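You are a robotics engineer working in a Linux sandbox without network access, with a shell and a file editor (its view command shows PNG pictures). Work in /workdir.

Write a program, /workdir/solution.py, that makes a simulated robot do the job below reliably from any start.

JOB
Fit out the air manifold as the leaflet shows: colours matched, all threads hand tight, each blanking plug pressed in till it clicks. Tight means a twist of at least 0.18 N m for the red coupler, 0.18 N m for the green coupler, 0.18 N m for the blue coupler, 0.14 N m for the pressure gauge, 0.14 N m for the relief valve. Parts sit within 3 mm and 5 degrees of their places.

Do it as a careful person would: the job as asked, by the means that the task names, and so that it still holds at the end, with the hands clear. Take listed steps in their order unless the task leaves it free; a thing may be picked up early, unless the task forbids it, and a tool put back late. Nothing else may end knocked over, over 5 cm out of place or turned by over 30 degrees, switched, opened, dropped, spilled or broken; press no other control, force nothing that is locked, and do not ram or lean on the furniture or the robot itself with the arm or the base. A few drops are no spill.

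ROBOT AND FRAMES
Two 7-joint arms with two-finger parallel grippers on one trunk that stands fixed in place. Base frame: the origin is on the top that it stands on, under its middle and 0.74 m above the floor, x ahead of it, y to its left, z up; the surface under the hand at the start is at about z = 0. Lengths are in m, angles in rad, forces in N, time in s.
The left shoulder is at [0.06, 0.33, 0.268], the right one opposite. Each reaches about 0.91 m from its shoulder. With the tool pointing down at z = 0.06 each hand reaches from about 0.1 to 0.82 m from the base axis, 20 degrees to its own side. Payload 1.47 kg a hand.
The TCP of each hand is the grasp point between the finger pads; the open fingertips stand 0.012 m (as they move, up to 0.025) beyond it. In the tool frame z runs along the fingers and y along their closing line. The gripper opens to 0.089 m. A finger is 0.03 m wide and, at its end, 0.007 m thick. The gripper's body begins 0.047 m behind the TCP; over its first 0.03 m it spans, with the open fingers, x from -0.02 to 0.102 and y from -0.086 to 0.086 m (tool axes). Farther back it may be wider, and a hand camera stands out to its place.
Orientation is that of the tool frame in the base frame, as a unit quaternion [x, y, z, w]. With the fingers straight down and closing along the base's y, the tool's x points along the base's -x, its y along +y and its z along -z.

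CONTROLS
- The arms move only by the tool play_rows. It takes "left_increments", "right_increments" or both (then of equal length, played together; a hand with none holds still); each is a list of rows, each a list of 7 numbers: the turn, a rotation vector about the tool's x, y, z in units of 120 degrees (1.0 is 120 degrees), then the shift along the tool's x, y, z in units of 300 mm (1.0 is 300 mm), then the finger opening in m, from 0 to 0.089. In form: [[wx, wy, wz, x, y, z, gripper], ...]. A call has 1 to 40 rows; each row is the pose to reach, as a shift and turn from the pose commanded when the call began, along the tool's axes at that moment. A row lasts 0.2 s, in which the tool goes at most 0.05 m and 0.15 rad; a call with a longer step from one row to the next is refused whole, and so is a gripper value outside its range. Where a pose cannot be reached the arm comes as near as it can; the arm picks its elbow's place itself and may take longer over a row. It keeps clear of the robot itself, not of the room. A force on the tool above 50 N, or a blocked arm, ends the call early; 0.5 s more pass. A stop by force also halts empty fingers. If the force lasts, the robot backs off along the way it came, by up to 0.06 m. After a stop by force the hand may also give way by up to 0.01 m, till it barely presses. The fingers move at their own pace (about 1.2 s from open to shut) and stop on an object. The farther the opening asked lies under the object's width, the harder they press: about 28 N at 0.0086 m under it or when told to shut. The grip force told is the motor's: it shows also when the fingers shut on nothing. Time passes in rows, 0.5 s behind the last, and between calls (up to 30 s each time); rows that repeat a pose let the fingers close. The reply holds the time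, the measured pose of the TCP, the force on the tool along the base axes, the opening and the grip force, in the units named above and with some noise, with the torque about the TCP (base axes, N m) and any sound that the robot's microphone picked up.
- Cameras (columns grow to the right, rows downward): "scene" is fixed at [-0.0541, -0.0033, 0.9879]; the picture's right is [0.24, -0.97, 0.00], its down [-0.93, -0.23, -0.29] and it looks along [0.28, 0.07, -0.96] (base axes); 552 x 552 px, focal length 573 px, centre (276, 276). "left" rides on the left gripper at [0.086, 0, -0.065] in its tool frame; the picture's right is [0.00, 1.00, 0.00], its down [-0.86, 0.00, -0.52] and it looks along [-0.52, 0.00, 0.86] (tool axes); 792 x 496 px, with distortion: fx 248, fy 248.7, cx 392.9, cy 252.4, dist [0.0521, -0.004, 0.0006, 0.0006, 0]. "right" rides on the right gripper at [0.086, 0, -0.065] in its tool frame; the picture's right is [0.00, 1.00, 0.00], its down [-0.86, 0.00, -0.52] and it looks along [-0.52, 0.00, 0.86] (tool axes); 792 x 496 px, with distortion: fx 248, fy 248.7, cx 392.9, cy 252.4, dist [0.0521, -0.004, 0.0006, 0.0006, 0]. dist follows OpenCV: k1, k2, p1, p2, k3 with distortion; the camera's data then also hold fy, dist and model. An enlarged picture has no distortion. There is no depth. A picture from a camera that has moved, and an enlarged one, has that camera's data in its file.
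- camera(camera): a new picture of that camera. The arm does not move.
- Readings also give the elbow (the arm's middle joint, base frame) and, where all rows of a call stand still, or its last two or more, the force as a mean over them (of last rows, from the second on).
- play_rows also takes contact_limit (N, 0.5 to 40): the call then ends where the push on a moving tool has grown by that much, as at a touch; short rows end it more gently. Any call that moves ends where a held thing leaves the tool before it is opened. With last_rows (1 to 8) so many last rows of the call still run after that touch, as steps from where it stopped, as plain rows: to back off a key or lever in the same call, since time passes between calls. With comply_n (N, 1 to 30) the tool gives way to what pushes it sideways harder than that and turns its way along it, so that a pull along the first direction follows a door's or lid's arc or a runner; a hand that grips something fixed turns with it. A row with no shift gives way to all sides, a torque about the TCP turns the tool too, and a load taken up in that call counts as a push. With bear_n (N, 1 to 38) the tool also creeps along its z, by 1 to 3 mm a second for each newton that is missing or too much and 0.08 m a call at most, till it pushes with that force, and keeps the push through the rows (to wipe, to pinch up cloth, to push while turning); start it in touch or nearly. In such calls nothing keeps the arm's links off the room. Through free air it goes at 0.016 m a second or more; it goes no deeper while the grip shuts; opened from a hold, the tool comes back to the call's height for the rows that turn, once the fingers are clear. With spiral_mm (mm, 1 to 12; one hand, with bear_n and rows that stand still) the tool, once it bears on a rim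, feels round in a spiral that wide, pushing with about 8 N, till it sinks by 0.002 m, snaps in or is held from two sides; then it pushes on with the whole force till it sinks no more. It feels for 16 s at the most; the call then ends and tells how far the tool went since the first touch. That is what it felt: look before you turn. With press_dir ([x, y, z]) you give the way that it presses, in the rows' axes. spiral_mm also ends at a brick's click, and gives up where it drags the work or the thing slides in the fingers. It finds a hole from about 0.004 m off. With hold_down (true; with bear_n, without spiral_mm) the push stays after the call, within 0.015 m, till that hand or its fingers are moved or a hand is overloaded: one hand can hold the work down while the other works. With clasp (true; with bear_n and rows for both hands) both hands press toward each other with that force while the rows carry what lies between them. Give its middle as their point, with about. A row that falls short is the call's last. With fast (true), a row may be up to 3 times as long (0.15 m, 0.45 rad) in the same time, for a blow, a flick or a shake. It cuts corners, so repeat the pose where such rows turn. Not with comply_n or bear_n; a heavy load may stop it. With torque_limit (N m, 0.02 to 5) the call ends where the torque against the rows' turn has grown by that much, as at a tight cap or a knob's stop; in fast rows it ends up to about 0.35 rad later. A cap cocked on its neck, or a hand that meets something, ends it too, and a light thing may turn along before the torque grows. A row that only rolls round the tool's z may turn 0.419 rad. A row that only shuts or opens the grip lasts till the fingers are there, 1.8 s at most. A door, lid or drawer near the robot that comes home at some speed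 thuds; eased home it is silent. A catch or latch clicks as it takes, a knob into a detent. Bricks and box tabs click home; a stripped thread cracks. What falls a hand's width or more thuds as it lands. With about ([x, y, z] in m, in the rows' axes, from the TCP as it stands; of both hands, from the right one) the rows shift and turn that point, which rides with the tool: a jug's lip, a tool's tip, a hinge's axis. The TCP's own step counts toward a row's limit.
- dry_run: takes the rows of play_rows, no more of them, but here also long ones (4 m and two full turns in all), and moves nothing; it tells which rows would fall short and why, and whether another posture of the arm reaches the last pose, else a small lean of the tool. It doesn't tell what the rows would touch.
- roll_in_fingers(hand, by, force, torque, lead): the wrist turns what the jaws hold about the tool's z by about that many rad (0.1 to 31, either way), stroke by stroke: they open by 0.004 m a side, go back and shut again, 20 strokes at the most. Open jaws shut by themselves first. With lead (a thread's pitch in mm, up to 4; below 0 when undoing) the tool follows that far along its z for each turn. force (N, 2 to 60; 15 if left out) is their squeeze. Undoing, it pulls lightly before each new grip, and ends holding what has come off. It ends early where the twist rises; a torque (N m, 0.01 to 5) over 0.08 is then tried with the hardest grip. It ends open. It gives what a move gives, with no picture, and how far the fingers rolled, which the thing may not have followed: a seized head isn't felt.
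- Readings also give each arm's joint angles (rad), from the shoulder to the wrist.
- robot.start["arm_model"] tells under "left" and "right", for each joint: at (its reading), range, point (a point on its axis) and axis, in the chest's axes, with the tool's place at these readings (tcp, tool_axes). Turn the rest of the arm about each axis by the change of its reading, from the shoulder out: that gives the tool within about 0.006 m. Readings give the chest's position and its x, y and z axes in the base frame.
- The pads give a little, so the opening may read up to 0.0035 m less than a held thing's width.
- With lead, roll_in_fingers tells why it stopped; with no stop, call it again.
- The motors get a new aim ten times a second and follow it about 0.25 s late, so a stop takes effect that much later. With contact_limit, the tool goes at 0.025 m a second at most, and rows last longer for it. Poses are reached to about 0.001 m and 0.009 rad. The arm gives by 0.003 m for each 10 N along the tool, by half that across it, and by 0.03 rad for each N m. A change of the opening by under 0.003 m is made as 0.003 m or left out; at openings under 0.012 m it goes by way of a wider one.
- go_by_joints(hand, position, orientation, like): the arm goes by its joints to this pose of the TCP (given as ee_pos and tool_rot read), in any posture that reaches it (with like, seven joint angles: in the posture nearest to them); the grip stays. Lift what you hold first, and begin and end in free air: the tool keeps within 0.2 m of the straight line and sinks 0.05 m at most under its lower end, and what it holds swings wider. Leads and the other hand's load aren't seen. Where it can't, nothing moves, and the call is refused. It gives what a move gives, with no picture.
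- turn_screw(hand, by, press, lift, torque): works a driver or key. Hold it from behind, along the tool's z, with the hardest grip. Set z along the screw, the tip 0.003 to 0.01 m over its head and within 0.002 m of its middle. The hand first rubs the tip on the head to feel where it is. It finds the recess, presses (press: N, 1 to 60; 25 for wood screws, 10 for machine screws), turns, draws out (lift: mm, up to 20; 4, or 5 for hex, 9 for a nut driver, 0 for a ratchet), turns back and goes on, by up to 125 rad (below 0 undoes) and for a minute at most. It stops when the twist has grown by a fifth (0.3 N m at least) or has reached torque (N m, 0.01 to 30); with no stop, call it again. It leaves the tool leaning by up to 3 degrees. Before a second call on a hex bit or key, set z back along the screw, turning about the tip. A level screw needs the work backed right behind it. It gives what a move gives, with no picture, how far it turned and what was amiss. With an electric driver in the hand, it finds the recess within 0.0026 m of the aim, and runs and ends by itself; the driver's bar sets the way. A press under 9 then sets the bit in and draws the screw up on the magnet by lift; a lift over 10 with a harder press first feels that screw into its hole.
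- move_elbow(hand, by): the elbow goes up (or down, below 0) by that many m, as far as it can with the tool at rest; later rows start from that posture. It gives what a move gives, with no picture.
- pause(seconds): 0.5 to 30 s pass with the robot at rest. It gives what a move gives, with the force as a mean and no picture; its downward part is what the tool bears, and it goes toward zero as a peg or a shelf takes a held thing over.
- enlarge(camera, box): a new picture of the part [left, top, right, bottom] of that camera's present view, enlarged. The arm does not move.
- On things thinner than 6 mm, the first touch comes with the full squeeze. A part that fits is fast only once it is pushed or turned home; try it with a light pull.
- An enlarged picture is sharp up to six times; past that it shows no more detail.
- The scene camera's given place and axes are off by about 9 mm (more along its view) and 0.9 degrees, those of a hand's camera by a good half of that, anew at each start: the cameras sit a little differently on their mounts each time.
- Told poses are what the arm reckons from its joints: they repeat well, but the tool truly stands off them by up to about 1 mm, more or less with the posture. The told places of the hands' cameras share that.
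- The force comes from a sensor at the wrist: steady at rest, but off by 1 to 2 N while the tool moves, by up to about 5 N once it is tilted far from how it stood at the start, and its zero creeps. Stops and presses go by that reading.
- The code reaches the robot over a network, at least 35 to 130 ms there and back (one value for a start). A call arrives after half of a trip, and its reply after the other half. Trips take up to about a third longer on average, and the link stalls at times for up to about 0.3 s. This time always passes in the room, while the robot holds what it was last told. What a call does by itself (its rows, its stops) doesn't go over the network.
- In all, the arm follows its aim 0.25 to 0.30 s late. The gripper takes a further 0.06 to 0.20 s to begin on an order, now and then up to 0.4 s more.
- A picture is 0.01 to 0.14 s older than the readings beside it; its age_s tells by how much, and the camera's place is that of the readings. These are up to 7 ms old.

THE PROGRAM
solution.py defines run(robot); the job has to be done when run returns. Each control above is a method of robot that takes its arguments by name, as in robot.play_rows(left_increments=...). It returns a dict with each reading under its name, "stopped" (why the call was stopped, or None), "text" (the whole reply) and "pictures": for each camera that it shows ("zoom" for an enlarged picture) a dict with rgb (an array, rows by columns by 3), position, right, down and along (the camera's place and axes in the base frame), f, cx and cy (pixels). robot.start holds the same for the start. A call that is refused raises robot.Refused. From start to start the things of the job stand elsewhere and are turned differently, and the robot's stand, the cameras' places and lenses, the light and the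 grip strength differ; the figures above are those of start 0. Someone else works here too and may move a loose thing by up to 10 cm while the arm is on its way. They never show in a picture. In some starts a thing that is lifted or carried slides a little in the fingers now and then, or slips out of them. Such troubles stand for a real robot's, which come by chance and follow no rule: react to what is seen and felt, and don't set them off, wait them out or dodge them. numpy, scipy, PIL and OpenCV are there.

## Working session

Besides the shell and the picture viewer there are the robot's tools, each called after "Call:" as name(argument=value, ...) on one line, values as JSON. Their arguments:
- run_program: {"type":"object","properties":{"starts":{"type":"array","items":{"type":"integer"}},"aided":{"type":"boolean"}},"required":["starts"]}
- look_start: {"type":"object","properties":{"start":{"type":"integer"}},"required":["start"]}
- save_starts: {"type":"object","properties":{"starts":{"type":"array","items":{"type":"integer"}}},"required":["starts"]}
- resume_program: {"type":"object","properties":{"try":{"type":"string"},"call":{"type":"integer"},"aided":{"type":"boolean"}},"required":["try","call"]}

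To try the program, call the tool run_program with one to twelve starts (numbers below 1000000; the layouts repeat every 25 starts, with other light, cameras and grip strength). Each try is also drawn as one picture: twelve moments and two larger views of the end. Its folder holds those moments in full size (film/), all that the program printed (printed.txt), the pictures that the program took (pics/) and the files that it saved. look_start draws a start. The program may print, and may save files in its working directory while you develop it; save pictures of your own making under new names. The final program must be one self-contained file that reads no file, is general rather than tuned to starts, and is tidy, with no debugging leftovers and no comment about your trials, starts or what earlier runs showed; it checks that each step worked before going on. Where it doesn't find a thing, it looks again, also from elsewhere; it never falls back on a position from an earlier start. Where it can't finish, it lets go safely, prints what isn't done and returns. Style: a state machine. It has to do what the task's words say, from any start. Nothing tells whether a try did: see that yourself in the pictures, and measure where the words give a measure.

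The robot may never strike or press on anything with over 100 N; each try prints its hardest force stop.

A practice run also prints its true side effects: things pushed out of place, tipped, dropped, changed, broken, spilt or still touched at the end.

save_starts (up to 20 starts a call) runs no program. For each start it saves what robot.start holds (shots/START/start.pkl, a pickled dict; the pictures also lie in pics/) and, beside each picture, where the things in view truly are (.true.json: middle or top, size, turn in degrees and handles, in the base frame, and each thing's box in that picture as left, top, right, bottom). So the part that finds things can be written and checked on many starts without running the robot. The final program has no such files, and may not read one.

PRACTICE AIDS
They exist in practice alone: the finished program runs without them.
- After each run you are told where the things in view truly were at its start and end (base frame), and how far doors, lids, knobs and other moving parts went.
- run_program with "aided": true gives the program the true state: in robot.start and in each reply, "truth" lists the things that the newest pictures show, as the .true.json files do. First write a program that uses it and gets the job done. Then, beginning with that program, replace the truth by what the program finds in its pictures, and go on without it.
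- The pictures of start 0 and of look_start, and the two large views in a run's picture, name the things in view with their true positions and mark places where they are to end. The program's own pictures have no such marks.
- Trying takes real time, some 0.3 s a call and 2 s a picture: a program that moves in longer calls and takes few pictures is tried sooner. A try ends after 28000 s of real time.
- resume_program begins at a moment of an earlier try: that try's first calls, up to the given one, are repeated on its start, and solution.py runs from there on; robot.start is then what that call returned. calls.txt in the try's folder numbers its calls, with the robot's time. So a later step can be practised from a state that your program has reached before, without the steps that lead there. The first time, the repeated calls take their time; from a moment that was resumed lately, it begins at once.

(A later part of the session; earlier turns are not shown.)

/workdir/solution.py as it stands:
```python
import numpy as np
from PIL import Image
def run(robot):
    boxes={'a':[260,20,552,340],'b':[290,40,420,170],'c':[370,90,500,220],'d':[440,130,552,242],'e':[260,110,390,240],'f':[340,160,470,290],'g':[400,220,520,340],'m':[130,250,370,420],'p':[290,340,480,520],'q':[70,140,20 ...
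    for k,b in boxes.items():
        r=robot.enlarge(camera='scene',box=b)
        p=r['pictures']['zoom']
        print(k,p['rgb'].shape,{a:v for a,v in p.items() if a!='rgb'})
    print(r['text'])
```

View /workdir/v/a.png

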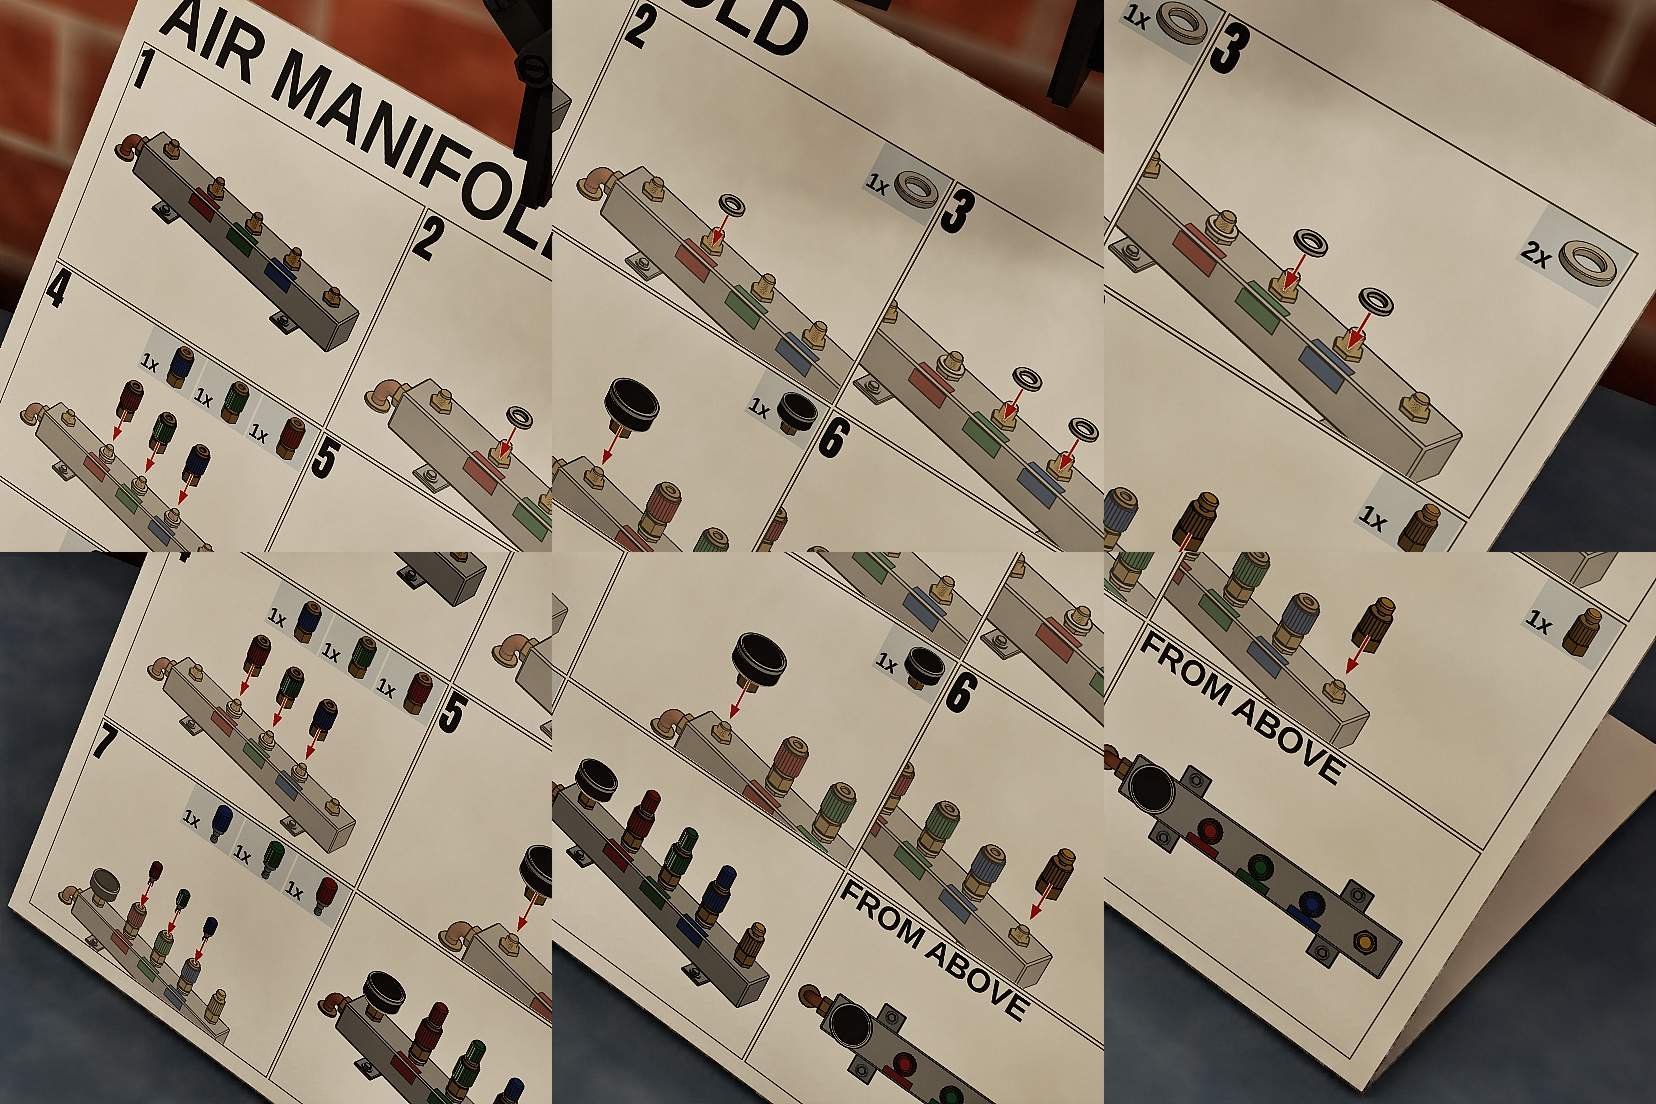

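View /workdir/v/b.png

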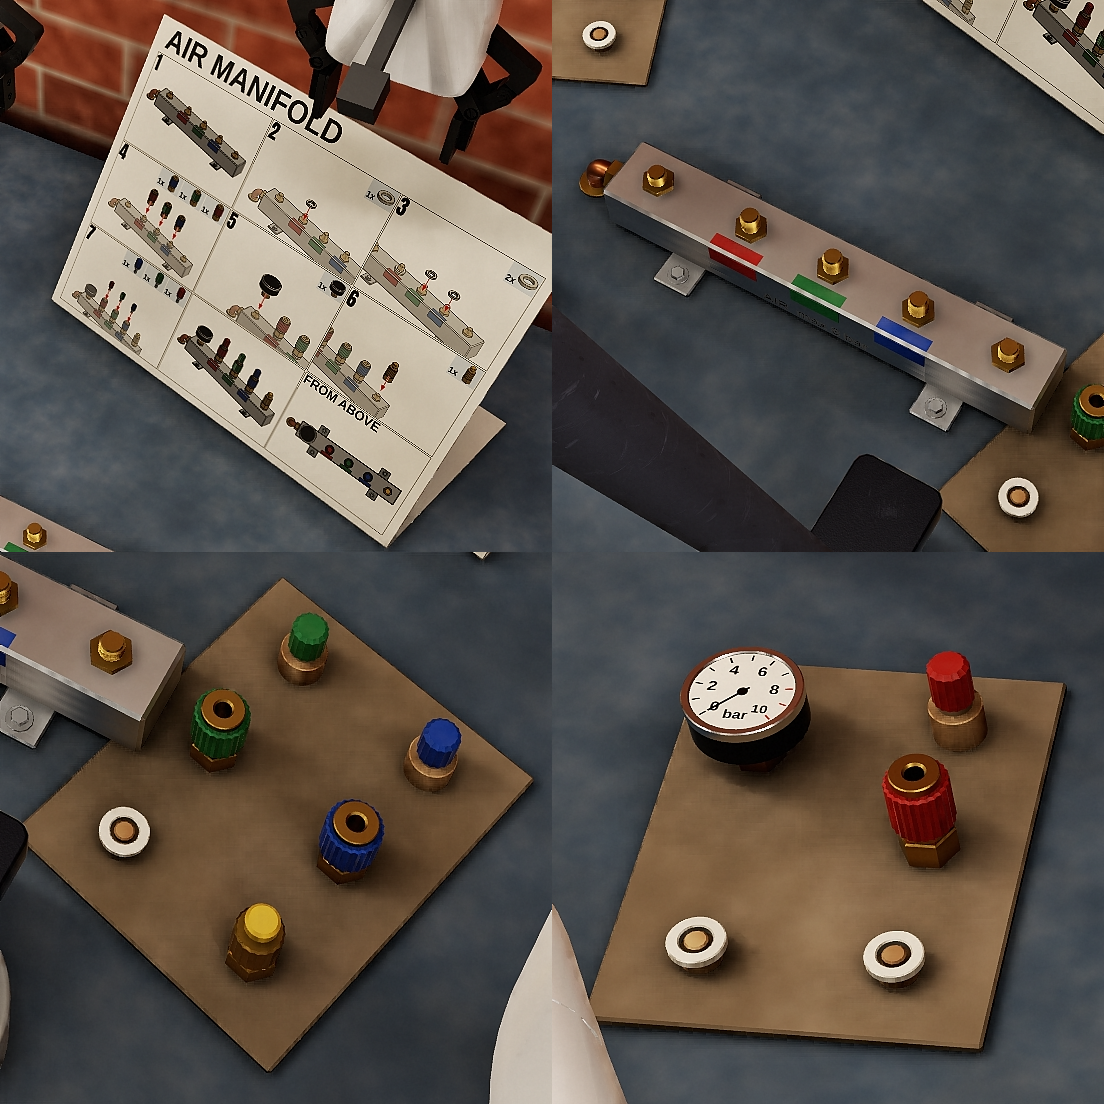

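Call:
look_start(start=5)

```text
clock: 0.0
left_ee_pos: [0.3614, 0.2888, 0.3386]
left_tool_rot: [0.0, 1.0, 0.0, 0.0]
left_force: [0.0, 0.0, 0.0]
left_ft_torque: [0.0, 0.0, 0.0]
left_grip_width: 0.0888
left_grip_force: 0.1
left_joint angles: [0.639, -0.642, -0.351, 2.25, -0.208, 1.506, -2.775]
left_elbow: [-0.0389, 0.426, 0.5321]
right_ee_pos: [0.4621, -0.0243, 0.3565]
right_tool_rot: [0.0, 1.0, 0.0, 0.0]
right_force: [0.0, 0.0, 0.0]
right_ft_torque: [0.0, 0.0, 0.0]
right_grip_width: 0.0888
right_grip_force: 0.0
right_joint angles: [0.466, 0.103, 0.199, 1.553, -0.021, 1.489, -2.477]
right_elbow: [0.1279, -0.2842, 0.554]
chest position: [0.0, -0.0001, 0.2682]
chest axes: [[1.0, 0.0, 0.0], [0.0, 1.0, 0.0], [0.0, 0.0, 1.0]]
pictures: runs/004_start5/pics/000_scene.png, runs/004_start5/pics/000_right.png, runs/004_start5/pics/000_left.png
```

```bash
cd /workdir; cat runs/003_start5/calls.txt | head -5; cat runs/003_start5/pics/008_zoom.json; ls pics
```

```text
1 0.1 s enlarge
2 0.3 s enlarge
3 0.5 s enlarge
4 0.6 s enlarge
5 0.7 s enlarge
{"position": [-0.2321, -0.1635, 0.8991], "right": [0.4925, -0.8703, 0.0], "down": [-0.7143, -0.4043, -0.5713], "along": [0.4972, 0.2814, -0.8208], "f": 1554.9, "cx": 335.8, "cy": 140.3, "age_s": 0.137}
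```

View /workdir/runs/004_start5/pics/000_scene.png

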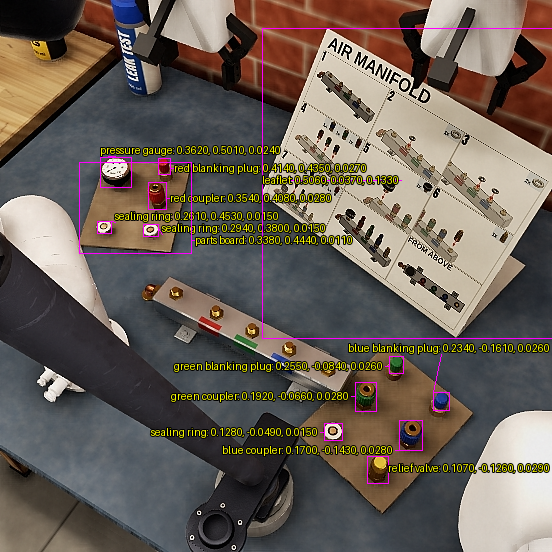

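View /workdir/runs/003_start5/film.png

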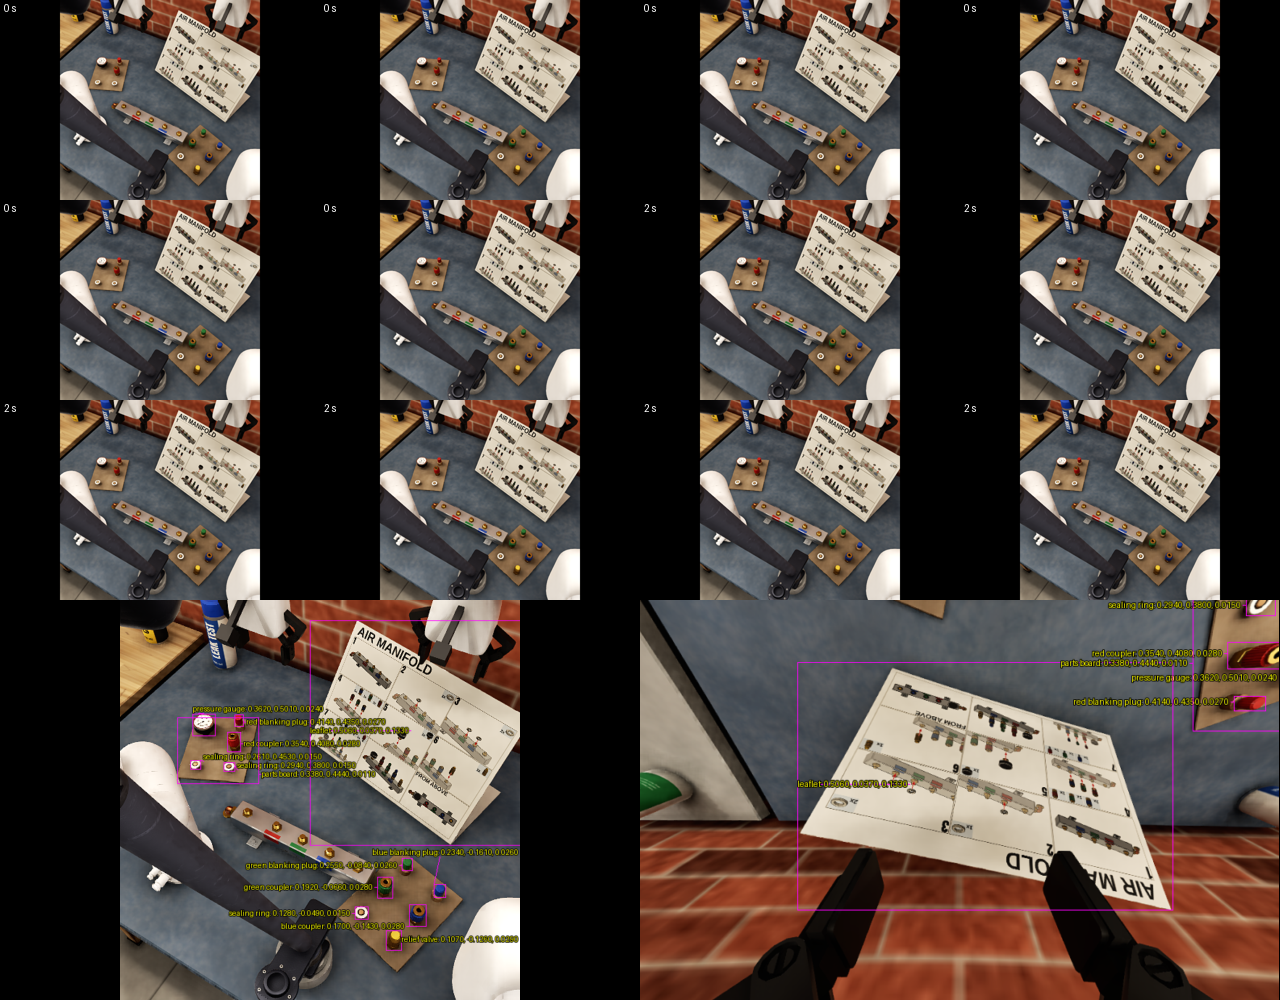

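```bash
mkdir -p /workdir/dev; cd /workdir; cat > dev/xlib.py <<'E'
import numpy as np, pickle, time
from scipy.spatial.transform import Rotation as Rot
DOWN=Rot.from_quat([0,1,0,0])
def down(yaw=0.,pitch=0.):
    return Rot.from_euler('z',yaw)*Rot.from_euler('y',pitch)*DOWN
LOG=[]
class H:
    def __init__(s,robot,side):
        s.r=robot; s.side=side; s.last=robot.start; s.g=0.089 if robot.start[side+'_grip_width']>0.085 else 0.0
    def upd(s,r,show=False):
        s.last=r
        if show or r.get('stopped'): print('>>',r['text'])
        return r
    @property
    def p(s): return np.array(s.last[s.side+'_ee_pos'])
    @property
    def R(s): return Rot.from_quat(s.last[s.side+'_tool_rot'])
    def rows(s,p,R,g,step=0.04,astep=0.13,hold=0):
        d=s.R.inv().apply(np.array(p)-s.p); w=(s.R.inv()*R).as_rotvec()
        n=max(1,int(np.ceil(max(np.linalg.norm(d)/step,np.linalg.norm(w)/astep))))
        rows=[list(w*k/n/np.radians(120))+list(d*k/n/0.3)+[g] for k in range(1,n+1)]
        return [[float(x) for x in r] for r in rows+[rows[-1]]*hold]
    def play(s,rows,show=False,**kw):
        return s.upd(s.r.play_rows(**{s.side+'_increments':rows},**kw),show)
    def move(s,p,R=None,g=None,step=0.04,hold=0,show=False,**kw):
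        if g is not None: s.g=g
        return s.play(s.rows(p,s.R if R is None else R,s.g,step,hold=hold),show,**kw)
    def grip(s,g,show=False):
        s.g=g; return s.play([[0,0,0,0,0,0,g]],show)
    def shot(s,tag='',box=None):
        r=s.r.camera(camera=s.side) if box is None else s.r.enlarge(camera=s.side,box=box)
        pic=r['pictures'][s.side if box is None else 'zoom']
        LOG.append(dict(tag=tag,side=s.side,pic=dict(pic),p=s.p,q=s.R.as_quat(),truth=r.get('truth'),keys=list(r.keys())))
        return pic
    def zoom_at(s,P,half=60,tag=''):
        R=s.R; c=s.p+R.apply([0.086,0,-0.065]); d=np.array(P)-c
        x,y,z=[d@R.apply(v) for v in ([0,1,0],[-0.855,0,-0.5186],[-0.5186,0,0.855])]
        u=396+248*x/z; v=250+248*y/z
        u=np.clip(u,half*1.6,792-half*1.6); v=np.clip(v,half,496-half)
        return s.shot(tag,[int(u-half*1.6),int(v-half),int(u+half*1.6),int(v+half)])
def save(): pickle.dump(LOG,open('log.pkl','wb'))
E
cat > dev/e1.py <<'E'
def run(robot):
    L=H(robot,'left'); Rr=H(robot,'right')
    t=time.time()
    r=L.move([0.25,0.05,0.28],down(),show=True); print(list(r.keys()),list(r['pictures'].keys()),time.time()-t)
    L.shot('a')
    L.move([0.24,0.05,0.12],down(),hold=2,show=True); L.shot('b'); L.zoom_at([0.235,0.04,0.05],42,'bz')
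    L.move([0.30,0.05,0.12],down(),hold=2); L.shot('c'); L.zoom_at([0.235,0.04,0.05],42,'cz')
    L.move([0.19,0.05,0.07],down(0,-0.6),hold=2); L.shot('d'); L.zoom_at([0.235,0.04,0.05],42,'dz');L.zoom_at([0.235,0.10,0.05],42,'dz')
    L.move([0.25,0.1,0.15],down())
    L.move([0.29,0.3,0.15],down(),hold=2); L.shot('e')
    L.move([0.231,0.312,0.06],down(),hold=2); L.shot('f'); L.zoom_at([0.231,0.312,0.015],42,'fz'); L.zoom_at([0.291,0.285,0.028],42,'fz'); L.zoom_at([0.352,0.259,0.028],42,'fz'); L.zoom_at([0.366,0.342,0.028],42,'fz')
    L.move([0.25,0.3,0.15],down())
    Rr.move([0.3,-0.2,0.15],down(),hold=2); Rr.shot('g')
    Rr.move([0.3,-0.2,0.15],down(np.pi*0.9))
    Rr.move([0.42,-0.24,0.12],down(np.pi*0.9,-0.7));Rr.move([0.42,-0.24,0.05],down(np.pi*0.9,-0.7),hold=2,show=True); Rr.shot('h')
    for P in ([0.366,-0.19,0.027],[0.312,-0.227,0.028],[0.258,-0.265,0.029],[0.212,-0.199,0.015]): Rr.zoom_at(P,42,'hz')
    save()
E
cat dev/xlib.py dev/e1.py > solution.py
```

```text
(no output)
```

Call:
run_program(starts=[0], aided=true)

```text
start 0: the program ran to its end; ended at 22 s after 32 calls; force stops 0; side effects: none; picture: runs/005_start0/film.png
truly, at the start (base frame, m): sealing ring middle [0.263, 0.385, 0.015], turned -114.0 degrees; sealing ring middle [0.231, 0.312, 0.015], turned -114.0 degrees; sealing ring middle [0.212, -0.199, 0.015], turned -55.0 degrees; red coupler middle [0.291, 0.285, 0.028], turned -114.0 degrees; red blanking plug middle [0.352, 0.259, 0.027], turned -114.0 degrees; green coupler middle [0.266, -0.162, 0.028], turned -55.0 degrees; green blanking plug middle [0.321, -0.124, 0.027], turned -55.0 degrees; blue coupler middle [0.312, -0.227, 0.028], turned -55.0 degrees; blue blanking plug middle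 [0.366, -0.19, 0.027], turned -55.0 degrees; pressure gauge middle [0.366, 0.342, 0.024], turned -114.0 degrees; relief valve middle [0.258, -0.265, 0.029], turned -55.0 degrees; leaflet middle [0.562, 0.105, 0.133], turned -86.0 degrees; parts board middle [0.289, -0.195, 0.011], turned -55.0 degrees; parts board middle [0.307, 0.322, 0.011], turned -114.0 degrees
truly, at the end (base frame, m): sealing ring middle [0.263, 0.385, 0.015], turned -114.0 degrees; sealing ring middle [0.231, 0.312, 0.015], turned -114.0 degrees; sealing ring middle [0.212, -0.199, 0.015], turned -55.0 degrees; red coupler middle [0.291, 0.285, 0.028], turned -114.0 degrees; red blanking plug middle [0.352, 0.259, 0.027], turned -114.0 degrees; green coupler middle [0.266, -0.162, 0.028], turned -55.0 degrees; green blanking plug middle [0.321, -0.124, 0.027], turned -55.0 degrees; blue coupler middle [0.312, -0.227, 0.028], turned -55.0 degrees; blue blanking plug middle [0.366, -0.19, 0.027], turned -55.0 degrees; pressure gauge middle [0.366, 0.342, 0.024], turned -114.0 degrees; relief valve middle [0.258, -0.265, 0.029], turned -55.0 degrees; parts board middle [0.289, -0.195, 0.011], turned -55.0 degrees; parts board middle [0.307, 0.322, 0.011], turned -114.0 degrees; leaflet middle [0.562, 0.105, 0.133], turned -86.0 degrees; can of leak finder middle [0.605, 0.52, 0.103], turned -90.0 degrees
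ce: 0.0
right_joint angles: [1.393, -0.557, -0.836, 2.176, -0.412, 1.379, -2.419]
right_elbow: [0.0761, -0.46, 0.5349]
left joints allow a turn about the tool's z of: [2.094, -6.109]
chest position: [0.0001, -0.0, 0.2681]
chest axes: [[1.0, 0.0, 0.0], [0.0, 1.0, 0.0], [0.0, 0.0, 1.0]]
['stopped', 'text', 'clock', 'left_ee_pos', 'left_tool_rot', 'left_force', 'left_ft_torque', 'left_grip_width', 'left_grip_force', 'left_joint angles', 'left_elbow', 'right_ee_pos', 'right_tool_rot', 'right_force', 'right_ft_torque', 'right_grip_width', 'right_grip_force', 'right_joint angles', 'right_elbow', "left joints allow a turn about the tool's z of", 'chest position', 'chest axes', 'truth', 'pictures'] [] 0.920731782913208
>> clock: 3.6
left_ee_pos: [0.24, 0.0501, 0.1201]
left_tool_rot: [0.0, 1.0, 0.0, 0.0]
left_force: [0.2, 0.3, 0.1]
left_mean force: [0.43, -0.11, -0.4]
left_ft_torque: [-0.05, 0.03, 0.0]
left_grip_width: 0.0889
left_grip_force: 0.0
left_joint angles: [1.147, -0.295, -0.152, 2.679, -0.065, 0.754, -2.093]
left_elbow: [0.0529, 0.366, 0.5629]
right_ee_pos: [0.4162, -0.2021, 0.2927]
right_tool_rot: [0.0, 1.0, 0.0, 0.0]
right_force: [0.0, -0.1, 0.0]
right_mean force: [0.0, 0.03, 0.12]
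right_ft_torque: [0.01, 0.0, 0.0]
right_grip_width: 0.0889
right_grip_force: 0.0
right_joint angles: [1.393, -0.559, -0.836, 2.176, -0.412, 1.379, -2.419]
right_elbow: [0.0761, -0.46, 0.5349]
left joints allow a turn about the tool's z of: [1.047, -5.934]
chest position: [0.0001, -0.0, 0.2681]
chest axes: [[1.0, 0.0, 0.0], [0.0, 1.0, 0.0], [0.0, 0.0, 1.0]]
>> clock: 21.8
left_ee_pos: [0.2498, 0.3007, 0.1505]
left_tool_rot: [-0.001, 1.0, 0.0, 0.0]
left_force: [0.3, 0.1, -0.3]
left_ft_torque: [-0.01, 0.05, 0.0]
left_grip_width: 0.0889
left_grip_force: 0.1
left_joint angles: [0.777, -1.234, -0.616, 2.986, -0.592, 1.363, -2.456]
left_elbow: [-0.1059, 0.5349, 0.4052]
right_ee_pos: [0.2988, -0.1974, 0.1512]
right_tool_rot: [0.71, -0.704, -0.002, 0.006]
right_force: [0.1, 0.1, 0.1]
right_ft_torque: [-0.02, 0.03, 0.0]
right_grip_width: 0.0889
right_grip_force: 0.0
right_joint angles: [2.18, -2.012, -0.983, 2.642, -1.253, 2.238, -3.063]
right_elbow: [0.2541, -0.5328, 0.169]
right hand out of reach, approached as far as the arm can: row 1 (row 1: joint 2, 7 at its end (1 is at the shoulder); short by 0.015 m and 0.122 rad)
right joints allow a turn about the tool's z of: [6.283, 0.0]
chest position: [0.0001, -0.0, 0.2681]
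chest axes: [[1.0, 0.0, 0.0], [0.0, 1.0, 0.0], [0.0, 0.0, 1.0]]
```

```bash
cd /workdir; cat > dev/sheet.py <<'E'
import sys,pickle
from PIL import Image,ImageDraw
def sheet(ims,cols,out,scale=1.0):
    ims=[im.resize((int(im.width*scale),int(im.height*scale))) if scale!=1 else im for im in ims]
    w=max(i.width for i in ims); h=max(i.height for i in ims)
    W=Image.new('RGB',(w*cols,h*((len(ims)+cols-1)//cols)))
    for j,im in enumerate(ims): W.paste(im,(w*(j%cols),h*(j//cols)))
    W.save(out)
if __name__=='__main__':
    L=pickle.load(open(sys.argv[1]+'/log.pkl','rb'))
    idx=eval(sys.argv[2]); ims=[]
    for i in idx:
        im=Image.fromarray(L[i]['pic']['rgb']); ImageDraw.Draw(im).text((3,3),f"{i} {L[i]['tag']}",fill=(255,255,0)); ims.append(im)
    sheet(ims,int(sys.argv[3]),'v/a.png',float(sys.argv[4]) if len(sys.argv)>4 else 1)
E
ls runs/005_start0; python3 dev/sheet.py runs/005_start0 'range(0,8)' 2; python3 -c "
import pickle
for l in pickle.load(open('runs/005_start0/log.pkl','rb')): print(l['tag'],l['pic']['rgb'].shape,l['pic']['f'],l['pic']['cx'],l['pic']['cy'],l['p'],l['pic']['position'],l['keys'][:8])
"
```

```text
calls.txt
film
film.png
log.pkl
pics
printed.txt
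solution.py
a (496, 792, 3) 248.0 392.9 252.4 [0.2496 0.0496 0.28  ] [0.1636 0.0495 0.3443] ['stopped', 'text', 'taken', 'truth', 'pictures']
b (496, 792, 3) 248.0 392.9 252.4 [0.24   0.0501 0.1201] [0.154  0.0506 0.1843] ['stopped', 'text', 'taken', 'truth', 'pictures']
bz (498, 792, 3) 1460.6 474.3 274.8 [0.24   0.0501 0.1201] [0.154  0.0506 0.1844] ['stopped', 'text', '5.89 times; it has an f, cx and cy of its own', 'truth', 'pictures']
c (496, 792, 3) 248.0 392.9 252.4 [0.3001 0.0497 0.1197] [0.2142 0.0501 0.1839] ['stopped', 'text', 'taken', 'truth', 'pictures']
cz (498, 792, 3) 1464.8 491.7 861.4 [0.3001 0.0497 0.1197] [0.2142 0.0502 0.1838] ['stopped', 'text', '5.91 times; it has an f, cx and cy of its own', 'truth', 'pictures']
d (496, 792, 3) 248.0 392.9 252.4 [0.1901 0.0496 0.07  ] [0.0825 0.0502 0.0745] ['stopped', 'text', 'taken', 'truth', 'pictures']
dz (498, 792, 3) 1472.5 471.7 -124.2 [0.1901 0.0496 0.07  ] [0.0825 0.0502 0.0745] ['stopped', 'text', '5.94 times; it has an f, cx and cy of its own', 'truth', 'pictures']
dz (498, 792, 3) 1485.2 -112.8 -126.0 [0.1901 0.0496 0.07  ] [0.0826 0.0502 0.0746] ['stopped', 'text', '5.99 times; it has an f, cx and cy of its own', 'truth', 'pictures']
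e (496, 792, 3) 248.0 392.9 252.4 [0.2897 0.3003 0.1511] [0.2038 0.3008 0.2153] ['stopped', 'text', 'taken', 'truth', 'pictures']
f (496, 792, 3) 248.0 392.9 252.4 [0.2401 0.3098 0.0731] [0.1542 0.3099 0.1377] ['stopped', 'text', 'taken', 'truth', 'pictures']
fz (498, 792, 3) 1471.6 360.5 245.6 [0.2401 0.3098 0.0731] [0.1543 0.31   0.1378] ['stopped', 'text', '5.93 times; it has an f, cx and cy of its own', 'truth', 'pictures']
fz (498, 792, 3) 1477.7 601.4 -264.4 [0.2401 0.3098 0.0731] [0.1544 0.31   0.1378] ['stopped', 'text', '5.96 times; it has an f, cx and cy of its own', 'truth', 'pictures']
fz (498, 792, 3) 1482.8 755.7 -557.6 [0.2401 0.3098 0.0731] [0.1544 0.31   0.1379] ['stopped', 'text', '5.98 times; it has an f, cx and cy of its own', 'truth', 'pictures']
fz (498, 792, 3) 1491.5 148.3 -619.8 [0.2401 0.3098 0.0731] [0.1545 0.31   0.1379] ['stopped', 'text', '6.01 times; it has an f, cx and cy of its own', 'truth', 'pictures']
g (496, 792, 3) 248.0 392.9 252.4 [ 0.2996 -0.2005  0.1502] [ 0.2145 -0.2     0.2143] ['stopped', 'text', 'taken', 'truth', 'pictures']
h (496, 792, 3) 248.0 392.9 252.4 [ 0.2988 -0.1974  0.1512] [ 0.3012 -0.2828  0.2159] ['stopped', 'text', 'taken', 'truth', 'pictures']
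hz (498, 792, 3) 1478.4 859.2 387.5 [ 0.2988 -0.1974  0.1512] [ 0.3012 -0.2828  0.2159] ['stopped', 'text', '5.96 times; it has an f, cx and cy of its own', 'truth', 'pictures']
hz (498, 792, 3) 1471.6 489.4 638.8 [ 0.2988 -0.1974  0.1512] [ 0.3012 -0.2828  0.2159] ['stopped', 'text', '5.93 times; it has an f, cx and cy of its own', 'truth', 'pictures']
hz (498, 792, 3) 1480.2 41.1 952.3 [ 0.2988 -0.1974  0.1512] [ 0.3012 -0.2828  0.2159] ['stopped', 'text', '5.97 times; it has an f, cx and cy of its own', 'truth', 'pictures']
hz (498, 792, 3) 1483.9 -191.2 476.7 [ 0.2988 -0.1974  0.1512] [ 0.3012 -0.2828  0.2159] ['stopped', 'text', '5.98 times; it has an f, cx and cy of its own', 'truth', 'pictures']
```

View /workdir/v/a.png

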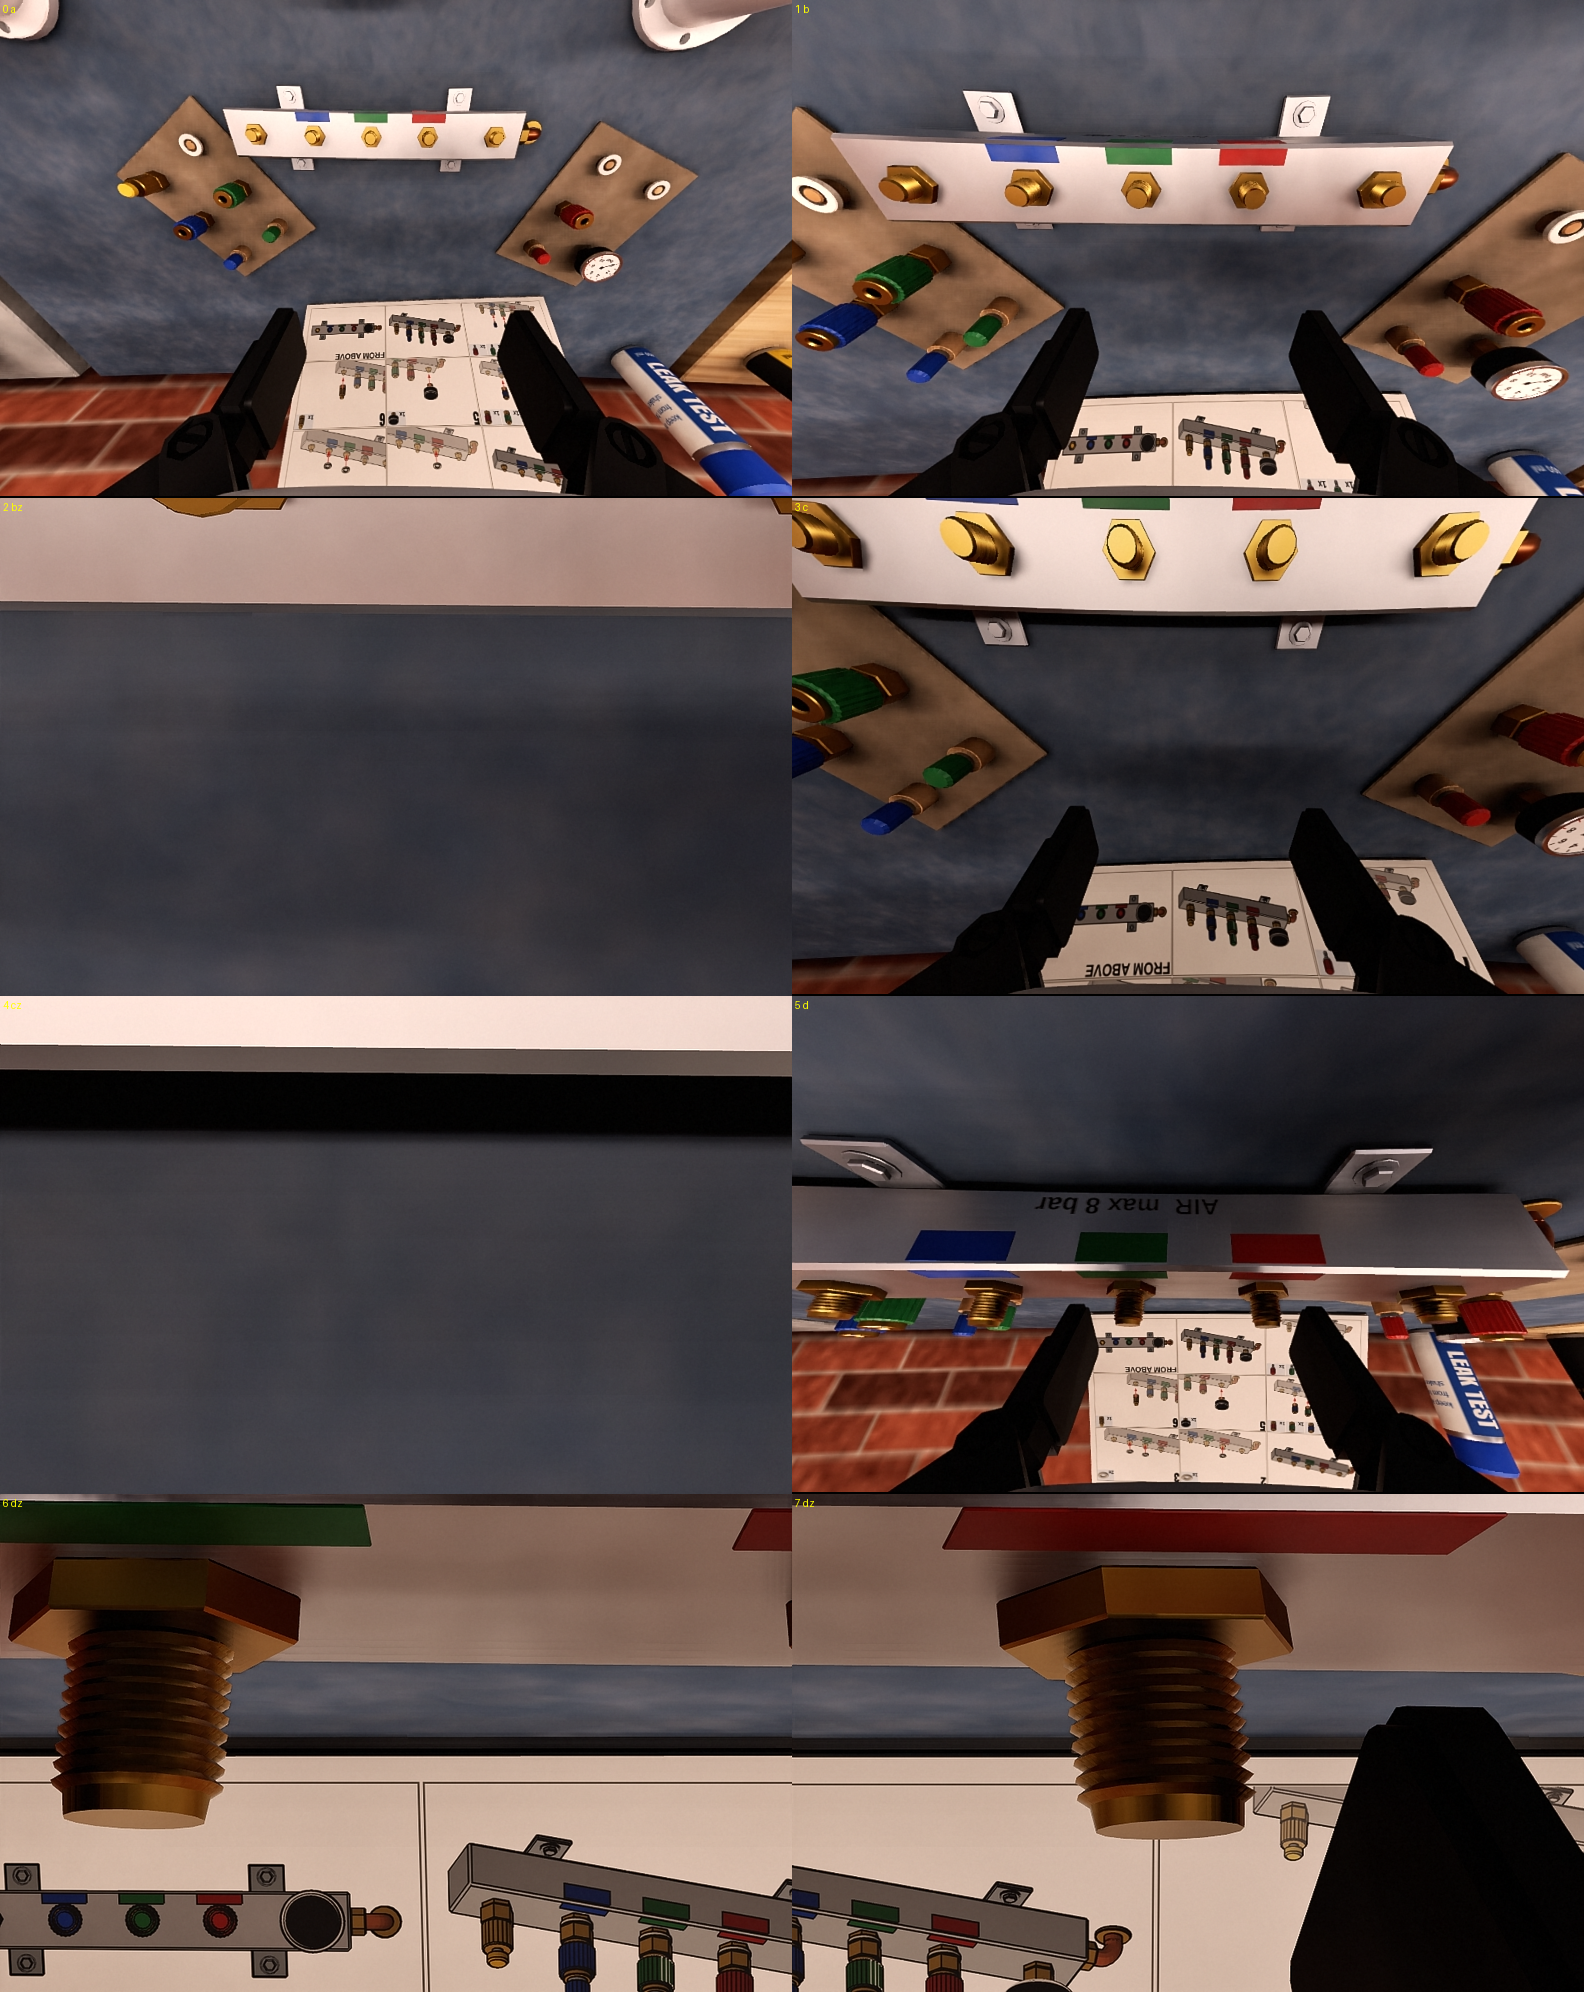

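```bash
cd /workdir; python3 dev/sheet.py runs/005_start0 '[8,9,10,11,12,13,14,17,18]' 3 0.8
```

```text
(no output)
```

View /workdir/v/a.png

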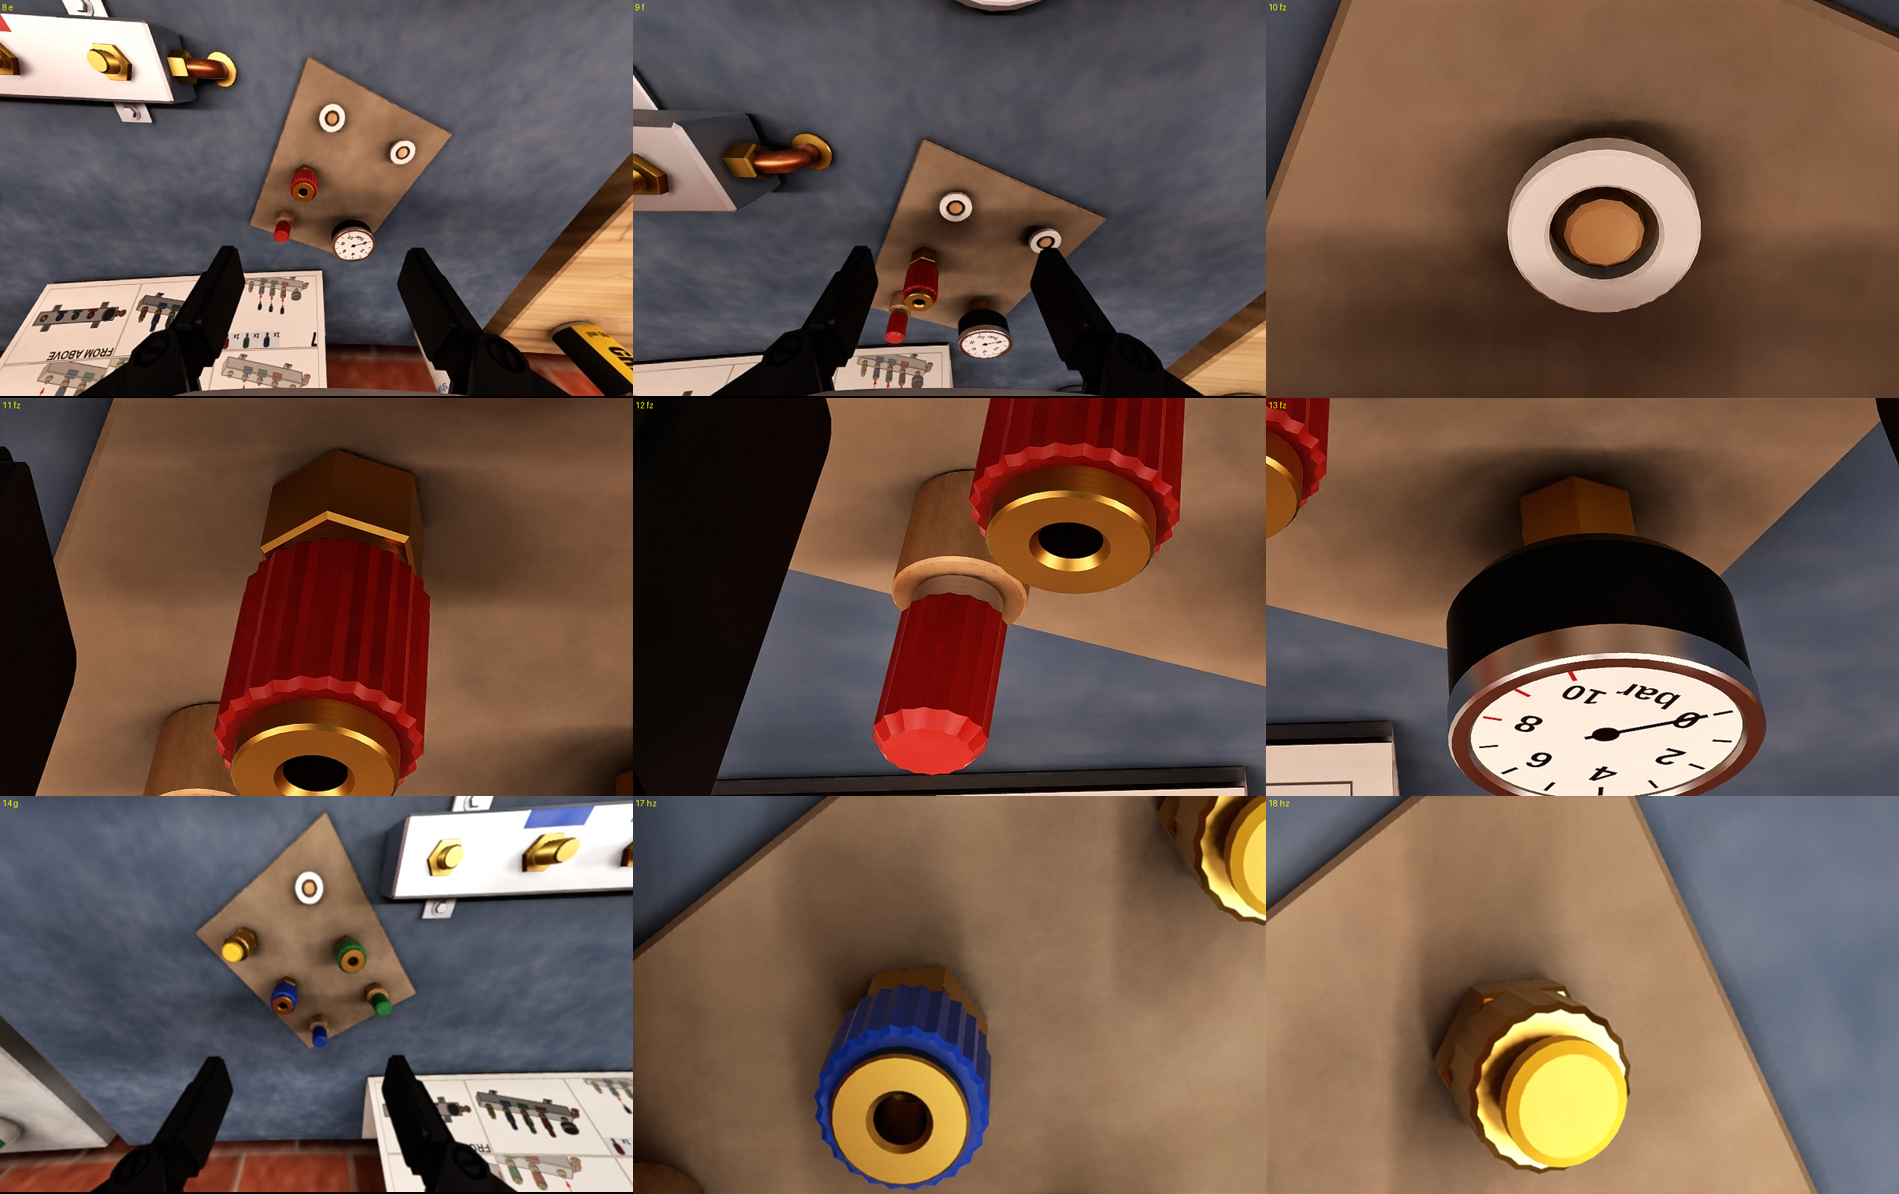

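```bash
cd /workdir; grep -n -i -E "reach|short|stopp" runs/005_start0/printed.txt; cat runs/005_start0/calls.txt | head -30; python3 - <<'E'
import pickle,numpy as np
for i in (0,2,19):
    d=pickle.load(open(f'shots/{i}/start.pkl','rb'))
    for s in ('left','right'): print(i,s,d[s+'_joint angles'])
E
```

```text
21:['stopped', 'text', 'clock', 'left_ee_pos', 'left_tool_rot', 'left_force', 'left_ft_torque', 'left_grip_width', 'left_grip_force', 'left_joint angles', 'left_elbow', 'right_ee_pos', 'right_tool_rot', 'right_force', 'right_ft_torque', 'right_grip_width', 'right_grip_force', 'right_joint angles', 'right_elbow', "left joints allow a turn about the tool's z of", 'chest position', 'chest axes', 'truth', 'pictures'] [] 0.920731782913208
61:right hand out of reach, approached as far as the arm can: row 1 (row 1: joint 2, 7 at its end (1 is at the shoulder); short by 0.015 m and 0.122 rad)
1 1.4 s play_rows
2 1.6 s camera
3 3.6 s play_rows
4 3.7 s camera
5 3.8 s enlarge
6 5.2 s play_rows
7 5.3 s camera
8 5.5 s enlarge
9 7.5 s play_rows
10 7.6 s camera
11 7.7 s enlarge
12 7.8 s enlarge
13 9.5 s play_rows
14 11.7 s play_rows
15 11.8 s camera
16 13.1 s play_rows
17 13.2 s camera
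18 13.4 s enlarge
19 13.5 s enlarge
20 13.6 s enlarge
21 13.7 s enlarge
22 14.8 s play_rows
23 16.8 s play_rows
24 16.9 s camera
25 20.1 s play_rows
26 20.9 s play_rows
27 21.8 s play_rows
28 21.9 s camera
29 22.0 s enlarge
30 22.1 s enlarge
0 left [1.066, -0.401, -0.393, 2.103, -0.152, 1.414, -2.416]
0 right [1.393, -0.559, -0.836, 2.176, -0.412, 1.379, -2.419]
2 left [-1.513, -0.267, -0.031, 2.066, -0.009, 1.342, 1.599]
2 right [0.777, 0.063, 0.07, 1.616, -0.005, 1.463, -2.295]
19 left [-1.508, -0.265, -0.037, 2.025, -0.009, 1.382, 1.6]
19 right [0.606, 0.197, 0.127, 1.496, -0.024, 1.45, -2.409]
```

```bash
cd /workdir; cat > dev/cam.py <<'E'
import numpy as np, cv2
from scipy.spatial.transform import Rotation as Rot
class View:
    def __init__(s,pic,mount=np.zeros(6)):
        s.pic=pic; s.rgb=np.asarray(pic['rgb'])
        A=np.column_stack([pic['right'],pic['down'],pic['along']]); s.A0=Rot.from_matrix(A).as_matrix(); s.c0=np.array(pic['position'],float)
        s.K=np.array([[pic['f'],0,pic['cx']],[0,pic.get('fy',pic['f']),pic['cy']],[0,0,1.]])
        s.dist=np.array(pic.get('dist',np.zeros(5)),float); s.set(mount)
    def set(s,m):
        s.A=s.A0@Rot.from_rotvec(m[3:]).as_matrix(); s.c=s.c0+s.A0@m[:3]
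    def project(s,P):
        q=(np.asarray(P,float)-s.c)@s.A; z=np.maximum(q[...,2],1e-4); x=q[...,0]/z; y=q[...,1]/z
        k1,k2,p1,p2,k3=s.dist; r2=x*x+y*y; g=1+r2*(k1+r2*(k2+r2*k3))
        xd=x*g+2*p1*x*y+p2*(r2+2*x*x); yd=y*g+p1*(r2+2*y*y)+2*p2*x*y
        return np.stack([xd*s.K[0,0]+s.K[0,2],yd*s.K[1,1]+s.K[1,2]],-1)
    def rays(s,uv):
        uv=np.asarray(uv,float); n=cv2.undistortPoints(uv.reshape(-1,1,2),s.K,s.dist).reshape(uv.shape)
        d=np.concatenate([n,np.ones(n.shape[:-1]+(1,))],-1)@s.A.T
        return d/np.linalg.norm(d,axis=-1,keepdims=True)
    def on_plane(s,uv,z):
        d=s.rays(uv); return s.c+d*((z-s.c[2])/d[...,2:3])
def tri(cs,ds):
    A=sum(np.eye(3)-np.outer(d,d) for d in ds); b=sum((np.eye(3)-np.outer(d,d))@c for c,d in zip(cs,ds)); return np.linalg.solve(A,b)
E
cd dev; python3 - <<'E'
from cam import *
import pickle
np.set_printoptions(precision=4,suppress=True)
L=pickle.load(open('../runs/005_start0/log.pkl','rb'))
a,b,c=View(L[0]['pic']),View(L[1]['pic']),View(L[3]['pic'])
B=[(227,191),(344,196),(461,196),(600,195)]; C=[(168,38),(330,47),(490,47),(678,42)]
for u,v in zip(B,C): print(tri([b.c,c.c],[b.rays(u),c.rays(v)]))
print(b.on_plane([100,186],0.066))
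# tag corners
for u,v in zip([(315,164),(380,165),(428,165),(494,166)],[(288,10),(378,12),(440,11),(531,11)]): print(tri([b.c,c.c],[b.rays(u),c.rays(v)]))
E
```

```text
[ 0.196  -0.0378  0.0525]
[0.1973 0.0246 0.0548]
[0.1977 0.0876 0.0544]
[0.1985 0.16   0.0527]
[ 0.1903 -0.0836  0.066 ]
[0.1843 0.0068 0.04  ]
[0.1846 0.0434 0.0403]
[0.1845 0.0696 0.0408]
[0.1854 0.1063 0.041 ]
```

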